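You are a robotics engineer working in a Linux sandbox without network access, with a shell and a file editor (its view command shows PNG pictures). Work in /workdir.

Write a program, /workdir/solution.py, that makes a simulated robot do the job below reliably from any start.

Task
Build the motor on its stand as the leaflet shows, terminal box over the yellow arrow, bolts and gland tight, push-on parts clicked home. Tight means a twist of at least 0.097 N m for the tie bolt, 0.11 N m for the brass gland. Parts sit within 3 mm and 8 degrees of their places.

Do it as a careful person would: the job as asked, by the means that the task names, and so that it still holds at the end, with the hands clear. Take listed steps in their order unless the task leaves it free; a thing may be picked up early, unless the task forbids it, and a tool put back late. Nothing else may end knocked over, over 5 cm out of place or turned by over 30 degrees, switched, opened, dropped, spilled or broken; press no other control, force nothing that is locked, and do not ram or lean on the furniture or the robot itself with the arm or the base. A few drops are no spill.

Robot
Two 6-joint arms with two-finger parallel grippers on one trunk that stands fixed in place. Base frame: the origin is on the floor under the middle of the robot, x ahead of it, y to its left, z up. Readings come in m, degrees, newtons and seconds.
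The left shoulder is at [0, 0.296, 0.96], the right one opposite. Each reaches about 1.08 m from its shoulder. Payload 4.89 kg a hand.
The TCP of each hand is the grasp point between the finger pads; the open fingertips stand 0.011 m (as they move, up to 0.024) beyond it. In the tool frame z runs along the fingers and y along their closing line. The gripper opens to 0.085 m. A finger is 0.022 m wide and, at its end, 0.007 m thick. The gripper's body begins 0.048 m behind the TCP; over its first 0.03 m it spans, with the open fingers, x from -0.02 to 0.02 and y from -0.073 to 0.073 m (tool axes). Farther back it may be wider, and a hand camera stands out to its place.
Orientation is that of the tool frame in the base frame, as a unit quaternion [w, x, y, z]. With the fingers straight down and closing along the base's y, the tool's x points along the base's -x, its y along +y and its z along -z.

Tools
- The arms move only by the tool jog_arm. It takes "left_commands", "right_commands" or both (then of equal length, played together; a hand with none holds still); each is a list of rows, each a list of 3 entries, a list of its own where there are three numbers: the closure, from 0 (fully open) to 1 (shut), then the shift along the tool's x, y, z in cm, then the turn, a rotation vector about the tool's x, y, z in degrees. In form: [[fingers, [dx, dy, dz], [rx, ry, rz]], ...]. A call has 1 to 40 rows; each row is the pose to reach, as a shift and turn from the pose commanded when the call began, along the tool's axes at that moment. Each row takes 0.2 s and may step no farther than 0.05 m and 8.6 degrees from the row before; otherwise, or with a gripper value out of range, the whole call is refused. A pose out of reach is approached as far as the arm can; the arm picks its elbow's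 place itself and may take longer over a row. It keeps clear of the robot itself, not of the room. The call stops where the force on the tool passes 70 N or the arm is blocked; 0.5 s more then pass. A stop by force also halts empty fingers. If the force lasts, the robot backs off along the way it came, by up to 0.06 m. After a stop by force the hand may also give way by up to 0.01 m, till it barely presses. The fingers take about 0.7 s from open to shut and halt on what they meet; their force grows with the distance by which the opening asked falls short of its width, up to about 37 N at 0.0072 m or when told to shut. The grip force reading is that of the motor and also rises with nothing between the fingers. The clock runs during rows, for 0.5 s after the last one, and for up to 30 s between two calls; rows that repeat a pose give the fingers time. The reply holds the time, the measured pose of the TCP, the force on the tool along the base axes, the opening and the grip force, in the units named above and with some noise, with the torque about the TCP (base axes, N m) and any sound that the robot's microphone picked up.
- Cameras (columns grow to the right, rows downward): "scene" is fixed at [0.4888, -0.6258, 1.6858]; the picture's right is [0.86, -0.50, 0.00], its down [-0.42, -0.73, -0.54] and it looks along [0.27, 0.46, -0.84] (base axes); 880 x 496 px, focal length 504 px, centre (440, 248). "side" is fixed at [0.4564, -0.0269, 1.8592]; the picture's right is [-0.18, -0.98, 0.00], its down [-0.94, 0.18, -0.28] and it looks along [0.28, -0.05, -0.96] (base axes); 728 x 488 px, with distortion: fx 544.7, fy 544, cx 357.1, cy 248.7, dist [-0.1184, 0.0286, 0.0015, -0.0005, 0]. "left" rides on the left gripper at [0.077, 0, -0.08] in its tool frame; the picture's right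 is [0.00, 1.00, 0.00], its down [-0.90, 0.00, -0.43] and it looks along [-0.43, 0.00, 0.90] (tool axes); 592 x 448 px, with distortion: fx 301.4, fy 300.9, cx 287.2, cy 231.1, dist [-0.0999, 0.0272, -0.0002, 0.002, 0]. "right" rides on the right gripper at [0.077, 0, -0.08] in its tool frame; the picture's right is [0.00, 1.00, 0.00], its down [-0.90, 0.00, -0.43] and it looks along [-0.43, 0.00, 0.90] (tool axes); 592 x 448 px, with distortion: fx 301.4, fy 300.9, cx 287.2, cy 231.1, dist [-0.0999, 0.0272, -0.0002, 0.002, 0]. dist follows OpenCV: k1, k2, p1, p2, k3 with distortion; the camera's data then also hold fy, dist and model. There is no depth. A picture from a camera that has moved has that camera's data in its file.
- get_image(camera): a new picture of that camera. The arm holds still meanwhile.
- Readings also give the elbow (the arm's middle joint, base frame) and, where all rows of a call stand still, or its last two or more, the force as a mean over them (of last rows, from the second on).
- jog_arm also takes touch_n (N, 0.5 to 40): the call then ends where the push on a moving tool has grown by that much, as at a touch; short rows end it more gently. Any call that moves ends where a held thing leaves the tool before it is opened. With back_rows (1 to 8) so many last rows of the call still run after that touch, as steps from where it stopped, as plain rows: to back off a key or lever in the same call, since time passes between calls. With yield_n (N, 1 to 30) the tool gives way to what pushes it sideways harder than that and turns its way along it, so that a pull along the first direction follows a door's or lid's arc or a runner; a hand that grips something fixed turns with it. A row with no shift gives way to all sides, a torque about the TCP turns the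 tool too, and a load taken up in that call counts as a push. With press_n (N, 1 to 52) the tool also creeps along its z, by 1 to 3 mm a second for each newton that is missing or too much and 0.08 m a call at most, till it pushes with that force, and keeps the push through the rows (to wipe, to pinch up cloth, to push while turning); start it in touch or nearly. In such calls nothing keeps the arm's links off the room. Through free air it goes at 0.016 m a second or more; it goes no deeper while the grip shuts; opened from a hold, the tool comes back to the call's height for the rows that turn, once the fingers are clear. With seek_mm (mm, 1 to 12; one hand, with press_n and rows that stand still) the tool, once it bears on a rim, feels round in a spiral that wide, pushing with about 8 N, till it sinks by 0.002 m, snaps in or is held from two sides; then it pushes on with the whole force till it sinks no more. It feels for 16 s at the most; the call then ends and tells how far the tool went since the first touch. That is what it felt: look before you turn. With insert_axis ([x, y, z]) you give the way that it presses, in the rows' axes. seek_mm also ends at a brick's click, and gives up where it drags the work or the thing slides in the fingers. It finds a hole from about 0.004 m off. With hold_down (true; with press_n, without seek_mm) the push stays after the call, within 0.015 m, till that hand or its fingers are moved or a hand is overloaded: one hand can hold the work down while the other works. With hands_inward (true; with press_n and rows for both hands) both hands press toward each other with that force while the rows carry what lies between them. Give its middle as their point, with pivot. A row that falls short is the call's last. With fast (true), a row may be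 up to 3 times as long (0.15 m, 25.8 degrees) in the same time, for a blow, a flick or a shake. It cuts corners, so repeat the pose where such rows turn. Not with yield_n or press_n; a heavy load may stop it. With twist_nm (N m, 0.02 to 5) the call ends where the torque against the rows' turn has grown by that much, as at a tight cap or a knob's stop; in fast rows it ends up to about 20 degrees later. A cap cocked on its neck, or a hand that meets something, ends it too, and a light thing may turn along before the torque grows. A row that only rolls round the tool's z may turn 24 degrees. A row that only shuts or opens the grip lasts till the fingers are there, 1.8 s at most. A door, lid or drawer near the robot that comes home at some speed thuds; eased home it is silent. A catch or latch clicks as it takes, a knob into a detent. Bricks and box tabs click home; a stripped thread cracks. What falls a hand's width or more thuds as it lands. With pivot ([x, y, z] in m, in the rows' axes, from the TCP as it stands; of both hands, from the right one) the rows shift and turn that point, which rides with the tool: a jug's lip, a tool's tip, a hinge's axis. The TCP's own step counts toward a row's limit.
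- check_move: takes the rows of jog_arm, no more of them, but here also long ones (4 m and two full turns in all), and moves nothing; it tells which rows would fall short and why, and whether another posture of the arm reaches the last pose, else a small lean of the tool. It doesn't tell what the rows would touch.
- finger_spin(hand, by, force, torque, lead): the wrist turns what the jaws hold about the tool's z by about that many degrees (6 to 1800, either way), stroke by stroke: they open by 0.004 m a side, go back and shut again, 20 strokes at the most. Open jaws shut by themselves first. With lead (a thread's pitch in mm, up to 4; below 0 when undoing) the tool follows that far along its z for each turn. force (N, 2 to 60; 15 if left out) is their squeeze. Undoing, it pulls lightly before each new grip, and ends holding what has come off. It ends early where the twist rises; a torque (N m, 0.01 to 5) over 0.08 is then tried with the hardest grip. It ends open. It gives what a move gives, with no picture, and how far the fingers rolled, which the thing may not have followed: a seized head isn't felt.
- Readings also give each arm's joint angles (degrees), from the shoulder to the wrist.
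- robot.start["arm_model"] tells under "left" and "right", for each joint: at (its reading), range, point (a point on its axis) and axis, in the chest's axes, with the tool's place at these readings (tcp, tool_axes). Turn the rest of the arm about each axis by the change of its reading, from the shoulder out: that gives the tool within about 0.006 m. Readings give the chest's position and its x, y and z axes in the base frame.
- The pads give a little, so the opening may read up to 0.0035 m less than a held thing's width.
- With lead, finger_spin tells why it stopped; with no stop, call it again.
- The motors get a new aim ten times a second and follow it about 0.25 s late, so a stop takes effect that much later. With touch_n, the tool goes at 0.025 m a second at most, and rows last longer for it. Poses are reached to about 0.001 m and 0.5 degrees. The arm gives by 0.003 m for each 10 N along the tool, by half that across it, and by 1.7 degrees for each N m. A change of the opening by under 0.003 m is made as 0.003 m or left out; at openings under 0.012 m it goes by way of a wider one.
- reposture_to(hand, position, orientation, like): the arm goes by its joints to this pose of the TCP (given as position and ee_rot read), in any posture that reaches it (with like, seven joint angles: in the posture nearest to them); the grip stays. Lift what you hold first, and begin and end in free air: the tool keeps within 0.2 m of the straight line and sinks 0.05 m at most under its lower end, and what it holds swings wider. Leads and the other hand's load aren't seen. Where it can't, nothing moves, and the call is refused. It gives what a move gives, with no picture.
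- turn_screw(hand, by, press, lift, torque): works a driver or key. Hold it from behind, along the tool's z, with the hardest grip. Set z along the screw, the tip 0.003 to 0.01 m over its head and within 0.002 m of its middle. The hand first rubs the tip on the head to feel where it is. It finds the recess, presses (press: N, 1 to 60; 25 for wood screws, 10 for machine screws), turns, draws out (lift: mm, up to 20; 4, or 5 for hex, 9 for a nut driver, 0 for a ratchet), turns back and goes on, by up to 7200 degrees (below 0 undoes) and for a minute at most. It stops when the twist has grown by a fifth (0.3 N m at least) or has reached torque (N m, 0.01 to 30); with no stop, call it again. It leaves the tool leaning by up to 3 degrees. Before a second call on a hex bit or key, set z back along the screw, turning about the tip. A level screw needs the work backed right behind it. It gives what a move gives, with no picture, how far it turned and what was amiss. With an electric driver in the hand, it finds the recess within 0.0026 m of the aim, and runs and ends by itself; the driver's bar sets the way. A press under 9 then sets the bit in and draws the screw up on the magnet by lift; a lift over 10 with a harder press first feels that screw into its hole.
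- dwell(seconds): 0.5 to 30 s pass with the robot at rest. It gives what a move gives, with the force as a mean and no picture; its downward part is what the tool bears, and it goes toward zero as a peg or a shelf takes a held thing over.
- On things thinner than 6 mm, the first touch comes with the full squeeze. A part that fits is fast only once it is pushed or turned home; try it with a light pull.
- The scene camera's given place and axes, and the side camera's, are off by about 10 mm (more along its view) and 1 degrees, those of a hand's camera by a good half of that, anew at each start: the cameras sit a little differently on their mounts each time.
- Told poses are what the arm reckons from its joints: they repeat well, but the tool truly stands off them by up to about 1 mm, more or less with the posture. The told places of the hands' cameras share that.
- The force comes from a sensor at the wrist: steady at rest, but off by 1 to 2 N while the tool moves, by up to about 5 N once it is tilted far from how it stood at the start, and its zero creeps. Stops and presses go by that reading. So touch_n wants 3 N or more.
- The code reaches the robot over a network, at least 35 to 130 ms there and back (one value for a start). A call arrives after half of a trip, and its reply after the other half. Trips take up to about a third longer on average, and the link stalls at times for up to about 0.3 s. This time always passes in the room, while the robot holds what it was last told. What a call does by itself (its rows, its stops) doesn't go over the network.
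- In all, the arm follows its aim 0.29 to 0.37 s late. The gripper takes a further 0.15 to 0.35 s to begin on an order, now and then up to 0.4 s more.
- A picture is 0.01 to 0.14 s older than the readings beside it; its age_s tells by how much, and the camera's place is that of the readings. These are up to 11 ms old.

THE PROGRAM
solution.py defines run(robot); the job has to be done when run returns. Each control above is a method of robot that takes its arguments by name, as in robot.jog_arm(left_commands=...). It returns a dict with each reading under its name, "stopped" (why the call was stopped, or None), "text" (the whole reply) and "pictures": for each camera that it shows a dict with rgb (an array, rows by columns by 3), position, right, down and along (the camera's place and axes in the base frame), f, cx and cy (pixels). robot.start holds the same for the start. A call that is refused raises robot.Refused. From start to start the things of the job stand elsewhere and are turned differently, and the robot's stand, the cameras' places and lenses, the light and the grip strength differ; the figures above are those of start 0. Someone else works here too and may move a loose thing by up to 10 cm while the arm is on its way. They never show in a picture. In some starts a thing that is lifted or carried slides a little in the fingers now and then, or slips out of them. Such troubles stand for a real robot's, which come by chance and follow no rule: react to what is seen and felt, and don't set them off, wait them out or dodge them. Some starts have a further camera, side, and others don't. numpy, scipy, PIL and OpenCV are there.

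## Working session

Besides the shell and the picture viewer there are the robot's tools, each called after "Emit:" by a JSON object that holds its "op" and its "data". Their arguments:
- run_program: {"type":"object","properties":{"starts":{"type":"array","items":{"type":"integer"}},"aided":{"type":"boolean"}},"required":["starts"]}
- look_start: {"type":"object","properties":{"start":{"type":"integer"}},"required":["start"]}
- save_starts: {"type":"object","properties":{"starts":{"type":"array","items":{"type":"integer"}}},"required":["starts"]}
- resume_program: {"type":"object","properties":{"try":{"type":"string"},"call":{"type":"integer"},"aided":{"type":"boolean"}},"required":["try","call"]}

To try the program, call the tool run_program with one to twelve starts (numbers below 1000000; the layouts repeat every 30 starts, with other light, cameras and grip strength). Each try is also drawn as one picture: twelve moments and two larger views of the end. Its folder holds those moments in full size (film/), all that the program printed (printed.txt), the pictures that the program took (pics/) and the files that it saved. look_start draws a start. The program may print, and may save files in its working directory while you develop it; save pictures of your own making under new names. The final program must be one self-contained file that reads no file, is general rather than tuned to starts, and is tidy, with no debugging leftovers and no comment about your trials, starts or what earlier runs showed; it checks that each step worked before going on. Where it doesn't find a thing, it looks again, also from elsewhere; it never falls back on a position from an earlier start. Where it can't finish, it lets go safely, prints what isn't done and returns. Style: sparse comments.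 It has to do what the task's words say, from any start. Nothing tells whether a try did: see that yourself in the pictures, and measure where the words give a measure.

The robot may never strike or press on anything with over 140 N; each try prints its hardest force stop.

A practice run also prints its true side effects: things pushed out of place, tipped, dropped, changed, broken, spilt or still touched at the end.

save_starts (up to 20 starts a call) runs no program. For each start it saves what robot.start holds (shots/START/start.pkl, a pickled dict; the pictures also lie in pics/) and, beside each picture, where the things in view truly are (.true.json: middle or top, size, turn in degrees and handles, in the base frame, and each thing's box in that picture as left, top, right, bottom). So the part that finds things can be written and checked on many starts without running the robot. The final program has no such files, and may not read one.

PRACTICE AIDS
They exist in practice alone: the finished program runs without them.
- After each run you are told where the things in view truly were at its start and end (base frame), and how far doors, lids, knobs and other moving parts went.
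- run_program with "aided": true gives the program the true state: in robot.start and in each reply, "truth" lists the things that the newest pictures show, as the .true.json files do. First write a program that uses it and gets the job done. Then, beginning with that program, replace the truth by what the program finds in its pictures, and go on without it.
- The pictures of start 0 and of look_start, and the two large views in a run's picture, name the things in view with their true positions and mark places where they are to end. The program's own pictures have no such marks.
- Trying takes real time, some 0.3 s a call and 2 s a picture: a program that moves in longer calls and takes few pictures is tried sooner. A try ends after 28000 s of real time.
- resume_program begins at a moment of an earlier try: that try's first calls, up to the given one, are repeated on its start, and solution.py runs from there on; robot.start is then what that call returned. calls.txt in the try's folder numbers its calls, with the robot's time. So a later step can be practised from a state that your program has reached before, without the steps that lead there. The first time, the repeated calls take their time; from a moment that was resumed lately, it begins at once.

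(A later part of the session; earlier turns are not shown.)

```bash
cd /workdir && ls -la . src dev tmp | head -100 && wc -l src/*.py dev/*.py && cat build.sh lg.sh
```

```text
.:
total 128
drwxr-xr-x 10 agent agent  4096 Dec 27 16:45 .
drwxr-xr-x 22 root  root   4096 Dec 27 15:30 ..
drwxr-xr-x  2 agent agent  4096 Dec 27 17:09 __pycache__
-rwxr-xr-x  1 agent agent   112 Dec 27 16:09 build.sh
drwxr-xr-x  2 agent agent  4096 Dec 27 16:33 dev
-rwxr-xr-x  1 agent agent   240 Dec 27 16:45 lg.sh
drwxr-xr-x  2 agent agent  4096 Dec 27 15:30 pics
drwxr-xr-x 33 agent agent  4096 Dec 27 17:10 runs
drwxr-xr-x 32 agent agent  4096 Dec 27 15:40 shots
-rw-r--r--  1 agent agent 80629 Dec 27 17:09 solution.py
drwxr-xr-x  2 agent agent  4096 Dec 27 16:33 src
drwxr-xr-x  3 agent agent  4096 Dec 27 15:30 start0
drwxr-xr-x  3 agent agent  4096 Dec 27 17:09 tmp

dev:
total 52
drwxr-xr-x  2 agent agent 4096 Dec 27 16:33 .
drwxr-xr-x 10 agent agent 4096 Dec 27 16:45 ..
-rw-r--r--  1 agent agent 2470 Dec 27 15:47 base.py
-rw-r--r--  1 agent agent  553 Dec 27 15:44 e1.py
-rw-r--r--  1 agent agent 2033 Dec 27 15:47 e2.py
-rw-r--r--  1 agent agent 2786 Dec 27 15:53 e3.py
-rw-r--r--  1 agent agent 1179 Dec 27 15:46 kin.py
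-rw-r--r--  1 agent agent 4767 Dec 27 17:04 log.py
-rw-r--r--  1 agent agent 1460 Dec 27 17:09 r.py
-rw-r--r--  1 agent agent 1066 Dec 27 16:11 survey.py
-rw-r--r--  1 agent agent 5421 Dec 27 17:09 x1.py

src:
total 92
drwxr-xr-x  2 agent agent  4096 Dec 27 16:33 .
drwxr-xr-x 10 agent agent  4096 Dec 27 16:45 ..
-rw-r--r--  1 agent agent  2226 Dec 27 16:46 00_head.py
-rw-r--r--  1 agent agent  8484 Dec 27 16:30 10_solids.py
-rw-r--r--  1 agent agent  5967 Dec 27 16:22 20_parts.py
-rw-r--r--  1 agent agent 10021 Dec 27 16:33 30_vision.py
-rw-r--r--  1 agent agent  4093 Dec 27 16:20 35_calib.py
-rw-r--r--  1 agent agent  7652 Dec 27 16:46 40_hand.py
-rw-r--r--  1 agent agent 10464 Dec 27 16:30 50_find.py
-rw-r--r--  1 agent agent  8910 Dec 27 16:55 60_plan.py
-rw-r--r--  1 agent agent 11164 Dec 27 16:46 70_cell.py

tmp:
total 21356
drwxr-xr-x  3 agent agent    4096 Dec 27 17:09 .
drwxr-xr-x 10 agent agent    4096 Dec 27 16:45 ..
-rw-r--r--  1 agent agent 1402455 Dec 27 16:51 a.png
-rw-r--r--  1 agent agent 2887819 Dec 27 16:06 b.png
-rw-r--r--  1 agent agent    2594 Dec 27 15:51 cal.py
-rw-r--r--  1 agent agent    2159 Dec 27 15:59 d1.py
-rw-r--r--  1 agent agent     932 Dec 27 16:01 d2.py
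-rw-r--r--  1 agent agent    1682 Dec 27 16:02 d3.py
-rw-r--r--  1 agent agent     917 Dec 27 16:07 d4.py
-rw-r--r--  1 agent agent    1740 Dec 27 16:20 f1.py
-rw-r--r--  1 agent agent     831 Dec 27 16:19 f2.py
-rw-r--r--  1 agent agent     870 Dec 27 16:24 f3.py
-rw-r--r--  1 agent agent    3661 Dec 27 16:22 found0.pk
-rw-r--r--  1 agent agent    3661 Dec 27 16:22 found1.pk
-rw-r--r--  1 agent agent    3661 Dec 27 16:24 found11.pk
-rw-r--r--  1 agent agent    3661 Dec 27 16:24 found16.pk
-rw-r--r--  1 agent agent    3661 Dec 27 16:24 found19.pk
-rw-r--r--  1 agent agent    3661 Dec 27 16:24 found22.pk
-rw-r--r--  1 agent agent    3661 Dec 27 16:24 found24.pk
-rw-r--r--  1 agent agent    3661 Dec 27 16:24 found25.pk
-rw-r--r--  1 agent agent    3661 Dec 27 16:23 found3.pk
-rw-r--r--  1 agent agent    3661 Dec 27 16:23 found6.pk
-rw-r--r--  1 agent agent    3661 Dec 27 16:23 found8.pk
-rw-r--r--  1 agent agent    3661 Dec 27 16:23 found9.pk
drwxr-xr-x  2 agent agent    4096 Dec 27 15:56 g13
-rw-r--r--  1 agent agent     569 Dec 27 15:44 geo.py
-rw-r--r--  1 agent agent     858 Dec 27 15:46 k1.py
-rw-r--r--  1 agent agent    5020 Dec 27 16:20 lab.py
-rw-r--r--  1 agent agent     475 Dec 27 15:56 m1.py
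-rw-r--r--  1 agent agent    1963 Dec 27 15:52 meas.py
-rw-r--r--  1 agent agent    1114 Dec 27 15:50 mont.py
-rw-r--r--  1 agent agent     268 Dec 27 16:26 o.py
-rw-r--r--  1 agent agent 3125024 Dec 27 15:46 o0.png
-rw-r--r--  1 agent agent 2719289 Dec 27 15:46 o1.png
-rw-r--r--  1 agent agent    1406 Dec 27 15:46 ortho.py
-rw-r--r--  1 agent agent    1642 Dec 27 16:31 p1.py
-rw-r--r--  1 agent agent    1080 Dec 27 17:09 p2.py
-rw-r--r--  1 agent agent     553 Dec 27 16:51 pics.py
-rw-r--r--  1 agent agent     604 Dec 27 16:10 s1.py
-rw-r--r--  1 agent agent     198 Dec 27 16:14 s2.py
-rw-r--r--  1 agent agent    1489 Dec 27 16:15 s3.py
-rw-r--r--  1 agent agent    1069 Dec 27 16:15 s4.py
-rw-r--r--  1 agent agent 3383950 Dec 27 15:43 sheet0.png
-rw-r--r--  1 agent agent 3490756 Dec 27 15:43 sheet1.png
-rw-r--r--  1 agent agent 3501815 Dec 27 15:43 sheet2.png
-rw-r--r--  1 agent agent 1178282 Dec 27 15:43 sheet3.png
-rw-r--r--  1 agent agent     287 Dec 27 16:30 t.py
   93 src/00_head.py
  178 src/10_solids.py
   94 src/20_parts.py
  190 src/30_vision.py
   72 src/35_calib.py
  152 src/40_hand.py
  197 src/50_find.py
  167 src/60_plan.py
  210 src/70_cell.py
   60 dev/base.py
   14 dev/e1.py
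   39 dev/e2.py
   51 dev/e3.py
   26 dev/kin.py
   69 dev/log.py
   21 dev/r.py
   19 dev/survey.py
   85 dev/x1.py
 1737 total
#!/bin/bash
cd /workdir; cat src/*.py "$@" > solution.py; python -m py_compile solution.py && wc -l solution.py
#!/bin/bash
# brief log of the newest run of a start
grep -E '#|\{|row|sound|click|finger_spin|dwell' $(ls -d /workdir/runs/*_start$1 | tail -1)/log.txt | sed -E 's/  +/ /g; s/jog_arm //; s/, .insert_axis.: \[[^]]*\]//' | cut -c1-${2:-260}
```

```bash
cd /workdir && cat src/00_head.py src/10_solids.py src/20_parts.py
```

```text
"""Builds the small motor on its stand in the order of the leaflet."""
import functools
import itertools
import operator

import cv2
import numpy as np
from scipy.optimize import least_squares
from scipy.spatial.transform import Rotation

MM = 0.001
X, Y, Z = np.eye(3)
first = operator.itemgetter(0)


class Trouble(Exception):
    """A step did not go as planned."""


class Dropped(Trouble):
    """The part has left the fingers."""


# ---------------------------------------------------------------- poses

def turn(axis, degrees):
    return cv2.Rodrigues(np.asarray(axis, float) * np.radians(degrees))[0]


def frame(position=(0, 0, 0), rotation=None):
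    pose = np.eye(4)
    pose[:3, 3] = position
    if rotation is not None:
        pose[:3, :3] = rotation
    return pose


def inverse(pose):
    return frame(-pose[:3, :3].T @ pose[:3, 3], pose[:3, :3].T)


def carry(pose, points):
    return np.asarray(points) @ pose[:3, :3].T + pose[:3, 3]


def shifted(pose, by):
    return frame(pose[:3, 3] + by, pose[:3, :3])


def nudged(pose, step, pivot):
    """The pose turned by the rotation vector step[3:] about pivot and moved by step[:3]."""
    rotation = cv2.Rodrigues(np.array(step[3:], float))[0]
    return frame(pivot + step[:3] - rotation @ pivot, rotation) @ pose


def rotvec(rotation):
    return Rotation.from_matrix(rotation).as_rotvec()


def between(a, b, share):
    rotation = cv2.Rodrigues(share * rotvec(b[:3, :3] @ a[:3, :3].T))[0] @ a[:3, :3]
    return frame(a[:3, 3] + share * (b[:3, 3] - a[:3, 3]), rotation)


def apart(a, b):
    """Distance and angle (degrees) between two poses."""
    return norm(a[:3, 3] - b[:3, 3]), np.degrees(norm(rotvec(a[:3, :3].T @ b[:3, :3])))


def norm(v):
    return np.linalg.norm(v, axis=-1)


def unit(v):
    v = np.asarray(v, float)
    return v / np.maximum(norm(v), 1e-12)[..., None]


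def angle(a, b):
    return np.degrees(np.arccos(np.clip(unit(a) @ unit(b), -1, 1)))


def heading(v):
    return np.degrees(np.arctan2(v[1], v[0]))


def wrapped(degrees, period=360):
    return (degrees + period / 2) % period - period / 2


def polar(radius, degrees):
    return radius * np.array([np.cos(np.radians(degrees)), np.sin(np.radians(degrees))])


# ---------------------------------------------------------------- solids (given in mm)

SKIN = 0.4 * MM
# Brightness, red and blue as logarithms against the bench top's colour, then how much each of them varies.
PAINTS = {
    'bench': (-0.05, 0, 0, 0.25, 0.05, 0.05), 'grey': (0.15, 0.16, 0.16, 0.22, 0.04, 0.04),
    'iron': (-0.1, 0.23, 0.09, 0.3, 0.04, 0.04), 'steel': (0, 0.13, 0.13, 0.5, 0.07, 0.07),
    'white': (0.5, 0.19, 0.11, 0.17, 0.045, 0.05), 'dark': (-0.65, 0.17, 0.16, 0.25, 0.05, 0.06),
    'blue': (-0.2, -0.1, 0.42, 0.5, 0.22, 0.13), 'green': (-0.05, -0.38, -0.22, 0.3, 0.1, 0.07),
    'red': (0, 0.8, 0.02, 0.3, 0.2, 0.1), 'orange': (0.1, 0.6, -0.33, 0.3, 0.15, 0.14),
    'brass': (0.25, 0.24, -0.22, 0.35, 0.07, 0.13),
}
PAINT_NAMES, PAINT_TABLE = list(PAINTS), np.array(list(PAINTS.values()))


def segment(a, b):
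    """Points and tangents along a straight edge, each standing for about 2 mm of it."""
    a, b = np.array(a, float), np.array(b, float)
    count = max(1, round(norm(b - a) / 2))
    points = a + (np.arange(count)[:, None] + 0.5) / count * (b - a)
    return np.hstack([points * MM, np.tile(unit(b - a), (count, 1))])


def outline(corners, z):
    return np.vstack([segment((*a, z), (*b, z)) for a, b in zip(corners, np.roll(corners, -1, 0))])


def circle(radius, z, at=(0, 0)):
    a = np.linspace(0, 2 * np.pi, max(12, round(np.pi * radius)), endpoint=False)
    c, s = np.cos(a), np.sin(a)
    return np.c_[(at[0] + radius * c) * MM, (at[1] + radius * s) * MM, 0 * a + z * MM, -s, c, 0 * a]


def rectangle(x0, x1, y0, y1):
    return np.array([(x0, y0), (x1, y0), (x1, y1), (x0, y1)], float)


def hexagon(flats, at=(0, 0)):
    return np.array([polar(flats / np.sqrt(3), 60 * k) for k in range(6)]) + at


def turned(corners, degrees):
    return np.asarray(corners, float) @ turn(Z, degrees)[:2, :2].T


def slab(start, step, low, high):
    step = np.where(np.abs(step) < 1e-9, 1e-9, step)
    a, b = (low - start) / step, (high - start) / step
    return np.maximum(np.minimum(a, b), 0), np.minimum(np.maximum(a, b), 1)


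def corner_distance(side, end):
    return np.hypot(np.maximum(side, 0), np.maximum(end, 0)) + np.minimum(np.maximum(side, end), 0)


class Round:
    """A cylinder or tube along z. Of its edges, 't' is the top, 'b' the bottom, 'i' the bore, 's' the sides."""

    def __init__(self, radius, z0, z1, bore=0, at=(0, 0), edges='tbis', paint='steel'):
        self.radius, self.z0, self.z1, self.bore = radius * MM, z0 * MM, z1 * MM, bore * MM
        self.at, self.paint = np.array(at) * MM, paint
        rims = (('t', radius, z1), ('b', radius, z0), ('i', bore, z1))
        self.lines = [circle(r, z, at) for key, r, z in rims if key in edges and r]
        self.side = segment((0, 0, z0), (0, 0, z1)) if 's' in edges else None
        self.hull = np.array([(*(polar(radius, a) + at), z) for a in range(0, 360, 15) for z in (z0, z1)]) * MM

    def contours(self, eye):
        towards = eye[:2] - self.at
        if self.side is None or norm(towards) < 1.05 * self.radius:
            return []
        half = np.degrees(np.arccos(self.radius / norm(towards)))
        return [self.side + np.r_[self.at + polar(self.radius, heading(towards) + sign * half), 0, 0, 0, 0]
                for sign in (-1, 1)]

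    def distance(self, points):
        rho = np.hypot(points[..., 0] - self.at[0], points[..., 1] - self.at[1])
        side = np.maximum(rho - self.radius, self.bore - rho) if self.bore else rho - self.radius
        return corner_distance(side, np.maximum(self.z0 - points[..., 2], points[..., 2] - self.z1))

    def hides(self, eye, points):
        step, start = points - eye, eye[:2] - self.at
        a = step[:, 0] ** 2 + step[:, 1] ** 2 + 1e-12
        middle = -(step[:, :2] @ start) / a

        def half(radius):
            return np.sqrt(np.maximum(middle ** 2 - (start @ start - radius ** 2) / a, 0))

        enter, leave = slab(eye[2], step[:, 2], self.z0 + SKIN, self.z1 - SKIN)
        outer = half(self.radius - SKIN)
        enter, leave = np.maximum(enter, middle - outer), np.minimum(leave, middle + outer)
        if not self.bore:
            return enter < leave
        inner = half(self.bore + SKIN)
        return (enter < leave) & ((enter < middle - inner) | (leave > middle + inner))

    def surface(self, spacing):
        """Points with outward normals."""
        rows = []
        heights = np.linspace(self.z0, self.z1, int((self.z1 - self.z0) / spacing) + 2)
        radii = np.linspace(self.bore, self.radius, int((self.radius - self.bore) / spacing) + 2)
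        rings = [(self.radius, z, 1, 0) for z in heights]
        rings += [(r, z, 0, up) for r in (radii[1:] + radii[:-1]) / 2 for z, up in ((self.z0, -1), (self.z1, 1))]
        for r, z, out, up in rings:
            a = np.linspace(0, 2 * np.pi, max(6, int(2 * np.pi * r / spacing)), endpoint=False)
            c, s = np.cos(a), np.sin(a)
            rows.append(np.c_[self.at[0] + r * c, self.at[1] + r * s, 0 * a + z, out * c, out * s, 0 * a + up])
        return np.vstack(rows)


class Prism:
    """A convex outline (anticlockwise) raised along z; edges as for Round."""

    def __init__(self, corners, z0, z1, edges='tbs', paint='steel'):
        corners = np.array(corners, float)
        self.corners, self.z0, self.z1, self.paint = corners * MM, z0 * MM, z1 * MM, paint
        along = unit(np.roll(corners, -1, 0) - corners)
        self.normals = np.c_[along[:, 1], -along[:, 0]]
        self.offsets = (self.normals * self.corners).sum(1)
        self.hull = np.array([(*corner, z) for corner in corners for z in (z0, z1)]) * MM
        self.lines = [outline(corners, z) for key, z in (('t', z1), ('b', z0)) if key in edges]
        if 's' in edges:
            self.lines += [segment((*c, z0), (*c, z1)) for c in corners]

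    def contours(self, eye):
        return []

    def distance(self, points):
        side = (points[..., :2] @ self.normals.T - self.offsets).max(-1)
        return corner_distance(side, np.maximum(self.z0 - points[..., 2], points[..., 2] - self.z1))

    def hides(self, eye, points):
        step = points - eye
        enter, leave = slab(eye[2], step[:, 2], self.z0 + SKIN, self.z1 - SKIN)
        a, b = slab(self.normals @ eye[:2], step[:, :2] @ self.normals.T, -10.0, self.offsets - SKIN)
        return np.maximum(enter, a.max(1)) < np.minimum(leave, b.min(1))

    def surface(self, spacing):
        rows = []
        heights = np.linspace(self.z0, self.z1, int((self.z1 - self.z0) / spacing) + 2)
        for a, b, normal in zip(self.corners, np.roll(self.corners, -1, 0), self.normals):
            line = np.linspace(a, b, int(norm(b - a) / spacing) + 1, endpoint=False)
            rows += [np.c_[line, np.tile((z, *normal, 0), (len(line), 1))] for z in heights]
        low, high = self.corners.min(0), self.corners.max(0)
        grid = np.meshgrid(*(np.linspace(a, b, int((b - a) / spacing) + 3)[1:-1] for a, b in zip(low, high)))
        grid = np.dstack(grid).reshape(-1, 2)
        grid = grid[(grid @ self.normals.T < self.offsets).all(1)]
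        rows += [np.c_[grid, np.tile((z, 0, 0, up), (len(grid), 1))] for z, up in ((self.z0, -1), (self.z1, 1))]
        return np.vstack(rows)


class Shape:
    """Solids and further visible lines of one rigid thing."""

    def __init__(self, solids, lines=(), spacing=4 * MM):
        self.solids = solids
        self.lines = [line for solid in solids for line in solid.lines] + list(lines)
        skins = [solid.surface(spacing) for solid in solids]
        paints = np.concatenate([[PAINT_NAMES.index(solid.paint)] * len(skin) for solid, skin in zip(solids, skins)])
        skin = np.vstack(skins)
        outside = self.distance(skin[:, :3] + 0.5 * MM * skin[:, 3:]) > -0.1 * MM
        self.points, self.normals, self.paints = skin[outside, :3], skin[outside, 3:], paints[outside]
        self.middle = (self.points.min(0) + self.points.max(0)) / 2
        self.reach = norm(self.points - self.middle).max()

    def dense(self):
        return np.vstack([solid.surface(1.3 * MM)[:, :3] for solid in self.solids])

    def distance(self, points):
        return np.min([solid.distance(points) for solid in self.solids], 0)

    def hides(self, eye, points):
        return np.any([solid.hides(eye, points) for solid in self.solids], 0)

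    def edges(self, eye):
        return self.lines + [line for solid in self.solids for line in solid.contours(eye)]


# ---------------------------------------------------------------- the parts, each upright with its foot at z = 0

QUARTERS = (0, 90, 180, 270)
EARS = [polar(50, 45 + a) for a in QUARTERS]
BOX, BOSS, CUP = (0, -80), (40, -80), (-74, 0)
RACK = [(91, 34.5 - 48 * k) for k in range(4)]
PEGS = {'bearing': (-94, 112), 'second bearing': (-94, 52), 'washer': (-94, -8), 'seal': (-94, -63), 'collar': (35, 30)}
HOLDER = (75, 105)


def stator_shape():
    fins = [a + b for a in QUARTERS for b in (-28, -17, -5.6, 5.6, 17, 28)]
    comb = [(38, -21), (47.5, -25.5), (53.5, -6), (53.5, 6), (47.5, 25.5), (38, 21)]
    rim = np.vstack([circle(43, 80), circle(39.6, 80)])
    rim = rim[np.abs(wrapped(np.degrees(np.arctan2(rim[:, 1], rim[:, 0])) - 45, 90)) > 6]
    lines = [rim, np.vstack([segment((*polar(44, a), 77), (*polar(53.5, a), 77)) for a in fins])]
    lines += [circle(32.5, 76), outline(rectangle(-16.5, 16.5, -12, 12) + BOX, 48)]
    solids = [Round(43, 0, 80, 39.6, edges='', paint='blue'), Round(39.6, 10, 66, 23, edges='', paint='dark'),
              Round(33, 66, 76, 26, edges='', paint='orange'),
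              Prism(rectangle(-22, 22, -18, 18) + BOX, 0, 43, paint='blue'),
              Prism(rectangle(-18.5, 18.5, -14.5, 14.5) + BOX, 43, 48, edges='t', paint='blue'),
              Prism(rectangle(-12, 12, -63, -53), 0, 36, edges='', paint='blue'),
              Round(11.5, 0, 49, 8.3, BOSS, paint='blue'), Round(17.3, 2, 33.5, 15.5, CUP, paint='dark')]
    solids += [Prism(turned(comb, a), 3, 77, edges='', paint='blue') for a in QUARTERS]
    return Shape(solids, lines)


def shield_shape():
    ear = [(38, -14), (58, -6), (58, 6), (38, 14)]
    edge = [(43, -13), (58, -6), (58, 6), (43, 13)] + [polar(45, a) for a in (30, 45, 60)]
    solids = [Round(45, 0, 12, edges='', paint='blue'), Round(21, 12, 25.5, 6.5, edges='tis', paint='blue')]
    solids += [Prism(turned(ear, 45 + a), 0, 12, edges='', paint='blue') for a in QUARTERS]
    lines = [outline(np.vstack([turned(edge, 45 + a) for a in QUARTERS]), 12)]
    return Shape(solids, lines + [circle(3.5, 12, at) for at in EARS])


def fan_shape():
    blades = [Prism(turned(rectangle(12, 41, -0.7, 0.7), 40 * k), 2, 14, edges='', paint='white') for k in range(9)]
    return Shape([Round(42, 0, 2, edges='t', paint='white'), Round(12, 2, 27, 5.8, edges='tis', paint='white')] + blades)


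def ring_shape(radius, height, bore, paint):
    return Shape([Round(radius, 0, height, bore, paint=paint)], (), 2.5 * MM)


SHAPES = {
    'stand': Shape(
        [Prism(rectangle(-74.5, 74.5, -74.5, 74.5), 0, 10, edges='t', paint='iron'),
         Prism([(0, -74), (12, -60.5), (-12, -60.5)], 9.5, 10.2, edges='t', paint='brass'),
         Round(58, 10, 35, 25, edges='tis', paint='iron')]
        + [Round(3.2, 35, 42, at=(x, 0), edges='s') for x in (-50, 50)]
        + [Round(5, 10, 14, at=(x, y), edges='t') for x in (-65, 65) for y in (-65, 65)], (), 8 * MM),
    'tray': Shape(
        [Prism(rectangle(-128, 120, -150, 147), 0, 10, edges='t', paint='grey'), Round(20, 10, 55, 6, HOLDER),
         Prism(rectangle(79, 103, -128, 48), 10, 50)]
        + [Round(6, 10, 22, at=at, edges='') for at in PEGS.values()],
        [circle(4.2, 50, at) for at in RACK], 8 * MM),
    'flange': Shape(
        [Round(60, 0, 8, edges='t', paint='blue'), Round(21, 8, 20, 16.5, edges='tis', paint='blue'),
         Round(39.5, 8, 12, 36.5, edges='ti', paint='blue')]
        + [Round(5.1, 8, 16.6, 3, at, edges='ts', paint='blue') for at in EARS],
        [circle(4, 8, polar(50, a)) for a in QUARTERS] + [circle(8, 12.6)]),
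    'bearing': Shape([Round(16, 0, 10, 13.5), Round(13.5, 0, 10, 8.3, edges='i', paint='red'),
                      Round(8.3, 0, 10, 5.9, edges='i')], (), 2.5 * MM),
    'stator': stator_shape(),
    'rotor': Shape([Round(4, 0, 20, edges='bs'), Round(5, 20, 47, edges='s'), Round(20.5, 47, 96.5, edges='tb'),
                    Round(22, 51, 93), Round(7, 96.5, 110, edges='ts'), Round(5, 110, 175, edges='ts')]),
    'washer': ring_shape(15, 4, 6, 'dark'),
    'shield': shield_shape(),
    'bolt': Shape([Round(2.7, 0, 85, edges='bs'), Prism(hexagon(13), 85, 99)], (), 3 * MM),
    'capacitor': Shape([Round(15, 0, 36, edges='tbs', paint='white'), Round(15, 36, 48, edges='ts', paint='dark'),
                        Round(15, 48, 56, edges='ts', paint='white')]),
    'block': Shape([Prism(rectangle(-16, 16, -11, 11), 0, 34, paint='orange')]
                   + [Round(2.5, 33.5, 34.3, at=(x, y), edges='t', paint='brass') for x in (-10, 0, 10) for y in (-5, 5)],
                   (), 3 * MM),
    'gland': Shape([Round(7.2, 0, 9, edges='bs', paint='brass'), Prism(hexagon(20), 9, 21, paint='brass'),
                    Round(8.8, 21, 27, edges='s', paint='brass'), Round(5.2, 27, 31, edges='t', paint='brass')], (), 2.5 * MM),
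    'lid': Shape([Prism(rectangle(-22, 22, -18, 18), 0, 22, paint='dark')], [outline(rectangle(-19, 19, -15, 15), 0)], 3 * MM),
    'seal': ring_shape(11, 8, 6, 'green'),
    'fan': fan_shape(),
    'collar': ring_shape(9.3, 8, 5.8, 'red'),
    'cowl': Shape([Round(61, 0, 66, edges='tbs', paint='blue'), Round(56, 66, 71.5, edges='t', paint='blue'),
                   Round(16.6, 71.5, 87, edges='ts', paint='blue')], [circle(r, 71.5) for r in (32, 34.5, 48.7)], 6 * MM),
}

# The turn about its axis after which a thing is the same again (0: round), and the ways in which it may lie.
UP, OVER, SIDE, END = np.eye(3), turn(X, 180), turn(X, 90), turn(Y, 90)
PERIODS = {'stand': 360, 'tray': 360, 'stator': 360, 'flange': 90, 'shield': 90, 'block': 180, 'lid': 180,
           'gland': 60, 'bolt': 60}
RESTS = {'rotor': (UP, SIDE), 'bolt': (SIDE,), 'capacitor': (UP, SIDE, OVER), 'gland': (UP, SIDE),
         'block': (UP, SIDE, END, OVER), 'lid': (UP, SIDE, END), 'seal': (UP, SIDE), 'collar': (UP, SIDE)}
LEVEL = ('stand', 'tray', 'stator', 'flange', 'shield', 'cowl')
CORES = {'stator': 2, 'bearing': 1, 'rotor': 3, 'gland': 1, 'bolt': 1}
```

```bash
cd /workdir && cat src/30_vision.py src/35_calib.py
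```

```text
# ---------------------------------------------------------------- the hand

MOUNT = frame((0.0769, 0, -0.08), turn(Y, -25.45) @ np.c_[Y, -X, Z])
SIDEWAYS = frame(rotation=np.c_[Y, Z, X])


def tip_depth(opening):
    """How far the fingertips stand beyond the TCP."""
    return (np.sqrt(57.15 ** 2 - (opening / MM / 2 - 4.9) ** 2) - 31.9) * MM


@functools.cache
def hand_solids(width):
    """Both fingers, opened to that many mm, and the body: outlines in the tool's (y, z), raised along its x."""
    y, z = width / 2, tip_depth(width * MM) / MM
    finger = [(rectangle(y, y + 7, z - 37, z), 11), (rectangle(y + 7, y + 12.5, z - 37, z - 6.5), 8),
              ([(y + 1, z - 37), (6, -72), (20, -76), (y + 14, z - 37)], 19),
              ([(y + 10, z - 37), (y / 4 + 46, 1.3 * z - 104), (y / 4 + 60, 1.3 * z - 102), (y + 30, z - 43)], 15)]
    fingers = []
    for corners, half in finger:
        corners = np.array(corners, float)
        fingers += [Prism(corners, -half, half, edges=''), Prism(corners[::-1] * (-1, 1), -half, half, edges='')]
    body = [Prism([(-42, -100), (42, -100), (42, -78), (22, -48), (-22, -48), (-42, -78)], -20, 20, edges=''),
            Prism(rectangle(-34, 34, -190, -99), -38, 38, edges=''),
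            Prism(rectangle(-16, 16, -122, -82), -58, -30, edges=''),
            Prism(rectangle(-17, 17, -118, -80), 62, 101, edges='')]
    return fingers, body


@functools.cache
def hand_points(width):
    """Points on the fingers' ends and on the rest of the hand, in the tool's frame."""
    fingers, body = hand_solids(width)
    return [carry(SIDEWAYS, Shape(solids, (), spacing).points).astype(np.float32)
            for solids, spacing in ((fingers[:4], 4.5 * MM), (fingers[4:] + body, 13 * MM))]


# ---------------------------------------------------------------- pictures

class View:
    """One picture of a hand's camera, placed by the tool's pose and the hand's present calibration."""

    def __init__(self, picture, hand):
        self.rgb, self.hand, self.opening = picture['rgb'], hand, hand.opening
        self.focal = np.array([picture['f'], picture.get('fy', picture['f'])])
        self.centre = np.array([picture['cx'], picture['cy']])
        self.dist = np.array(picture.get('dist', np.zeros(5)), float)
        axes = Rotation.from_matrix(np.c_[picture['right'], picture['down'], picture['along']]).as_matrix()
        self.tool, self.ground = frame(hand.pose[:3, 3], axes @ MOUNT[:3, :3].T), None
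        self.fingers = hand_solids(round(hand.opening / MM))[0]
        self.held = [(hand.load.shape, self.tool @ hand.grip)] if hand.load else []
        smooth = cv2.GaussianBlur(np.sqrt(self.rgb.astype(np.float32) + 6) * 20, (0, 0), 0.6)
        gx, gy = (cv2.Scharr(smooth, -1, *d, scale=1 / 32) for d in ((1, 0), (0, 1)))
        self.tensor = np.dstack([(gx * gx).mean(2), (gx * gy).mean(2), (gy * gy).mean(2)])

    @property
    def pose(self):
        return self.tool @ self.hand.mount

    def project(self, points):
        local = carry(inverse(self.pose), points)
        depth = np.maximum(local[..., 2], 1e-3)
        x, y = np.clip(local[..., 0] / depth, -3, 3), np.clip(local[..., 1] / depth, -3, 3)
        k1, k2, p1, p2, _ = self.dist
        r2 = x * x + y * y
        scale = 1 + r2 * (k1 + k2 * r2)
        bent = x * scale + 2 * p1 * x * y + p2 * (r2 + 2 * x * x), y * scale + p1 * (r2 + 2 * y * y) + 2 * p2 * x * y
        return np.stack(bent, -1) * self.focal + self.centre

    def directions(self, pixels):
        """Rays in the camera's own axes, with z = 1."""
        seen = ((np.asarray(pixels, float) - self.centre) / self.focal).reshape(-1, 1, 2)
        flat = cv2.undistortPoints(seen, np.eye(3), self.dist).reshape(-1, 2)
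        return np.c_[flat, np.ones(len(flat))]

    def on_level(self, pixels, z):
        rays, eye = self.directions(pixels) @ self.pose[:3, :3].T, self.pose[:3, 3]
        return eye + rays * ((z - eye[2]) / np.minimum(rays[:, 2], -1e-3))[:, None]

    def inside(self, pixels, margin=3):
        size = np.array(self.rgb.shape[1::-1])
        return ((pixels > margin) & (pixels < size - 1 - margin)).all(-1)

    def sees(self, points, others=()):
        """Which points are in the picture, hidden neither by the fingers nor by others: (shape, pose) each."""
        eye = self.pose[:3, 3]
        seen = self.inside(self.project(points))
        back = inverse(self.tool @ SIDEWAYS)
        for solid in self.fingers:
            seen &= ~solid.hides(carry(back, eye), carry(back, points))
        for shape, pose in [*others, *self.held]:
            way, offset = points - eye, carry(pose, shape.middle) - eye
            share = np.clip(way @ offset / (way * way).sum(1), 0, 1)
            near = seen & (norm(way * share[:, None] - offset) < shape.reach)
            if near.any():
                back = inverse(pose)
                seen[near] = ~shape.hides(carry(back, eye), carry(back, points[near]))
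        return seen

    def sample(self, image, pixels, mode=cv2.INTER_LINEAR):
        flat = pixels.astype(np.float32).reshape(-1, 2)
        padded = np.pad(flat, ((0, -len(flat) % 1024 + 1024), (0, 0))).reshape(-1, 1024, 2)
        values = cv2.remap(image, padded, None, mode)
        return values.reshape(-1, *image.shape[2:])[:len(flat)].reshape(*pixels.shape[:-1], *image.shape[2:])

    def edge_strength(self, pixels, normals):
        """Contrast across a line, less the contrast along it."""
        xx, xy, yy = np.moveaxis(self.sample(self.tensor, pixels), -1, 0)
        across = xx * normals[..., 0] ** 2 + 2 * xy * normals[..., 0] * normals[..., 1] + yy * normals[..., 1] ** 2
        along = xx + yy - across
        return np.maximum(np.sqrt(np.maximum(across, 0)) - 0.7 * np.sqrt(np.maximum(along, 0)), 0)


def edge_marks(shape, pose, view, others=()):
    """Visible edge points: place, pixel, normal in the picture, pixels per metre along that normal, weight."""
    eye = carry(inverse(pose), view.pose[:3, 3])
    marks = np.vstack(shape.edges(eye))
    marks = marks[~shape.hides(eye, marks[:, :3])]
    marks = marks[view.sees(carry(pose, marks[:, :3]), others)]
    points = carry(pose, marks[:, :3])
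    pixels = view.project(points)
    slopes = np.stack([view.project(points + 1e-4 * axis) - pixels for axis in (X, Y, Z)], -1) / 1e-4
    along = np.einsum('nij,nj->ni', slopes, marks[:, 3:] @ pose[:3, :3].T)
    normals = unit(along[:, ::-1] * (1, -1))
    return points, pixels, normals, np.einsum('nij,ni->nj', slopes, normals), np.minimum(norm(along) * MM, 2)


def fit(shape, pose, views, spread, others=(), search=True, axes=np.eye(3)):
    """Lays a shape's edges on the pictures. spread: how far the pose may be off along the axes (mm) and about them
    (degrees). Returns the pose, the share of edges met and their whole length in pixels."""
    spread = np.maximum(np.array(spread, float) * np.repeat([MM, np.pi / 180], 3), 1e-7)
    random, moved, met = np.random.default_rng(0), np.zeros(6), 0.0
    for scale in ((1, 0.4, 0.15) if search else ()) + (0, 0, 0):
        pivot = carry(pose, shape.middle)
        marks = [edge_marks(shape, pose, view, others) for view in views]
        points, _, _, slopes, weights = (np.concatenate(column) for column in zip(*marks))
        if weights.sum() < 8:
            return pose, 0.0, 0.0
        rows = np.c_[slopes @ axes, np.cross(points - pivot, slopes) @ axes]
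        span = int(np.clip(np.percentile(norm(rows * spread), 90) * scale * 1.5 + 3, 3, 45))
        offsets = np.arange(-span, span + 0.1, 0.5)
        strength = np.vstack([view.edge_strength(pixels[:, None] + offsets[:, None] * normals[:, None], normals[:, None])
                              for view, (_, pixels, normals, _, _) in zip(views, marks)])
        if scale:
            step = best_step(rows, strength, weights, spread * scale, random)
        else:
            step, met = settle_step(rows, strength, weights, offsets, spread, moved)
        pose, moved = nudged(pose, np.r_[axes @ step[:3], axes @ step[3:]], pivot), moved + step
    return pose, met, weights.sum()


def best_step(rows, strength, weights, spread, random):
    keep = slice(None, None, len(rows) // 400 + 1)
    rows, strength, weights = rows[keep], strength[keep], weights[keep]
    merit, size = strength / (strength + 6), strength.shape[1]
    blurs = {}

    def scores(steps, blur):
        if blur not in blurs:
            blurs[blur] = cv2.GaussianBlur(merit, (8 * blur + 1, 1), blur).ravel()
        index = np.clip((2 * steps @ rows.T + size / 2).astype(int), 0, size - 1)
        return blurs[blur][index + size * np.arange(len(rows))] @ weights

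    steps = np.vstack([np.zeros(6), random.uniform(-1, 1, (900, 6)) * spread])
    for width, blur in ((0.15, 1 + size // 30), (0.07, 1 + size // 60), (0.03, 1)):
        best = steps[np.argsort(-scores(steps, blur))[:12]]
        steps = np.vstack([best, np.repeat(best, 35, 0) + random.normal(size=(420, 6)) * width * spread])
    return steps[np.argmax(scores(steps, 1))]


def edge_peaks(strength, offsets):
    """Offset and height of the best edge near each mark."""
    inner = strength[:, 1:-1]
    peaks = (inner >= strength[:, :-2]) & (inner > strength[:, 2:])
    index = np.argmax(peaks * np.sqrt(inner) * np.exp(-offsets[1:-1] ** 2 / 6), 1)
    every = np.arange(len(index))
    a, b, c = (strength[every, index + k] for k in range(3))
    found = peaks[every, index]
    return (offsets[index + 1] + 0.25 * (a - c) / np.minimum(a - 2 * b + c, -1e-6)) * found, b * found


def settle_step(rows, strength, weights, offsets, spread, moved):
    errors, height = edge_peaks(strength, offsets)
    step = np.zeros(6)
    for _ in range(4):
        trust = weights * height / (height + 6) / (1 + ((errors - rows @ step) / 0.7) ** 2) * 0.2
        step = np.linalg.solve((rows.T * trust) @ rows + np.diag(spread ** -2), (rows.T * trust) @ errors - moved / spread ** 2)
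    return step, np.average((np.abs(errors - rows @ step) < 1.2) & (height > 2.5), weights=weights)



# ---------------------------------------------------------------- where a hand's camera truly sits

def matched_rays(views):
    """Pairs of rays to the same spot: both views' numbers and both rays."""
    sift, features, pairs = cv2.SIFT_create(contrastThreshold=0.012, enable_precise_upscale=True), [], []
    for view in views:
        keys, words = sift.detectAndCompute(cv2.cvtColor(view.rgb, cv2.COLOR_RGB2GRAY), None)
        pixels = np.array([key.pt for key in keys])
        features.append((pixels, view.directions(pixels), np.sqrt(words / words.sum(1, keepdims=True))))
    for (i, a), (j, b) in itertools.combinations(enumerate(features), 2):
        for best, second in cv2.BFMatcher().knnMatch(a[2], b[2], k=2):
            if best.distance < 0.8 * second.distance and norm(a[0][best.queryIdx] - b[0][best.trainIdx]) > 4:
                pairs.append((i, j, a[1][best.queryIdx], b[1][best.trainIdx]))
    return [np.array(column) for column in zip(*pairs)]


def finger_edges(opening):
    """Points and tangents on the clear edges of both fingertips, in the tool's frame."""
    y, z = opening / MM / 2, tip_depth(opening) / MM
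    ends = [((11, 1.43, -36), (11, 1.43, -6)), ((11, 6.6, -36), (11, 6.6, -6)), ((11, 2, -37.5), (11, 7, -37.5)),
            ((-11, 0.1, -34), (-11, 0.1, -5)), ((-7, 0.1, 0), (7, 0.1, 0)), ((10, 1, -2.15), (10, 7, -2.15))]
    edges = np.vstack([segment(np.add(a, (0, y, z)), np.add(b, (0, y, z))) for a, b in ends])
    return np.vstack([edges, edges * (1, -1, 1, 1, -1, 1)])


def calibrate(hand, views):
    """Sets hand.mount so that matched rays meet and the fingers lie where the pictures show them."""
    i, j, a, b = matched_rays(views)
    tools, edges = np.array([view.tool for view in views]), finger_edges(views[0].opening)
    spread = np.repeat([6 * MM, 0.012], 3)

    def place(step):
        hand.mount = MOUNT @ nudged(np.eye(4), step, np.zeros(3))

    def ray_gaps(step, keep):
        place(step)
        one, two = (tools @ hand.mount)[i[keep]], (tools @ hand.mount)[j[keep]]
        base = one[:, :3, 3] - two[:, :3, 3]
        ray, other = np.einsum('nij,nj->ni', one[:, :3, :3], a[keep]), np.einsum('nij,nj->ni', two[:, :3, :3], b[keep])
        slopes = [np.einsum('nij,ni->nj', camera[:, :3, :2], np.cross(base, r)) for camera, r in ((one, other), (two, ray))]
        return views[0].focal[0] * (ray * np.cross(base, other)).sum(1) / norm(np.hstack(slopes))

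    def fingers(step, along=0.0):
        place(step)
        return views[0].project(carry(views[0].tool, edges[:, :3] + along * edges[:, 3:]))

    def finger_strength(step, span):
        offsets, pixels = np.arange(-span, span + 0.1, 0.5), fingers(step)
        normals = unit((fingers(step, 1e-4) - pixels)[:, ::-1] * (1, -1))
        probes = pixels[:, None] + offsets[:, None] * normals[:, None]
        return pixels, normals, offsets, np.median([view.edge_strength(probes, normals[:, None]) for view in views], 0)

    def solve(gaps, step, scale):
        return least_squares(lambda s: np.r_[gaps(s), 0.3 * s / spread], step, loss='cauchy', f_scale=scale, x_scale=MM).x

    step = np.zeros(6)
    for gate, scale in ((15, 3), (5, 1), (2, 0.4)):
        keep = np.abs(ray_gaps(step, slice(None))) < gate
        step = solve(lambda s: ray_gaps(s, keep), step, scale)
    for reach, span in ((12, 60), (4, 20), (1, 6)):
        pixels, normals, _, strength = finger_strength(step, span)
        rows = np.array([((fingers(step + 1e-4 * axis) - pixels) * normals).sum(1) / 1e-4 for axis in np.eye(6)]).T
        step += best_step(rows, strength, np.ones(len(rows)), np.repeat([reach * MM, 0], 3), np.random.default_rng(0))
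    for _ in range(2):
        pixels, normals, offsets, strength = finger_strength(step, 3)
        errors, height = edge_peaks(strength, offsets)
        trust = 2 * height / (height + 6)
        step = solve(lambda s: np.r_[ray_gaps(s, keep), trust * (((fingers(s) - pixels) * normals).sum(1) - errors)], step, 0.4)
    place(step)
    return keep.sum(), np.median(np.abs(errors)), np.median(np.abs(ray_gaps(step, keep)))
```

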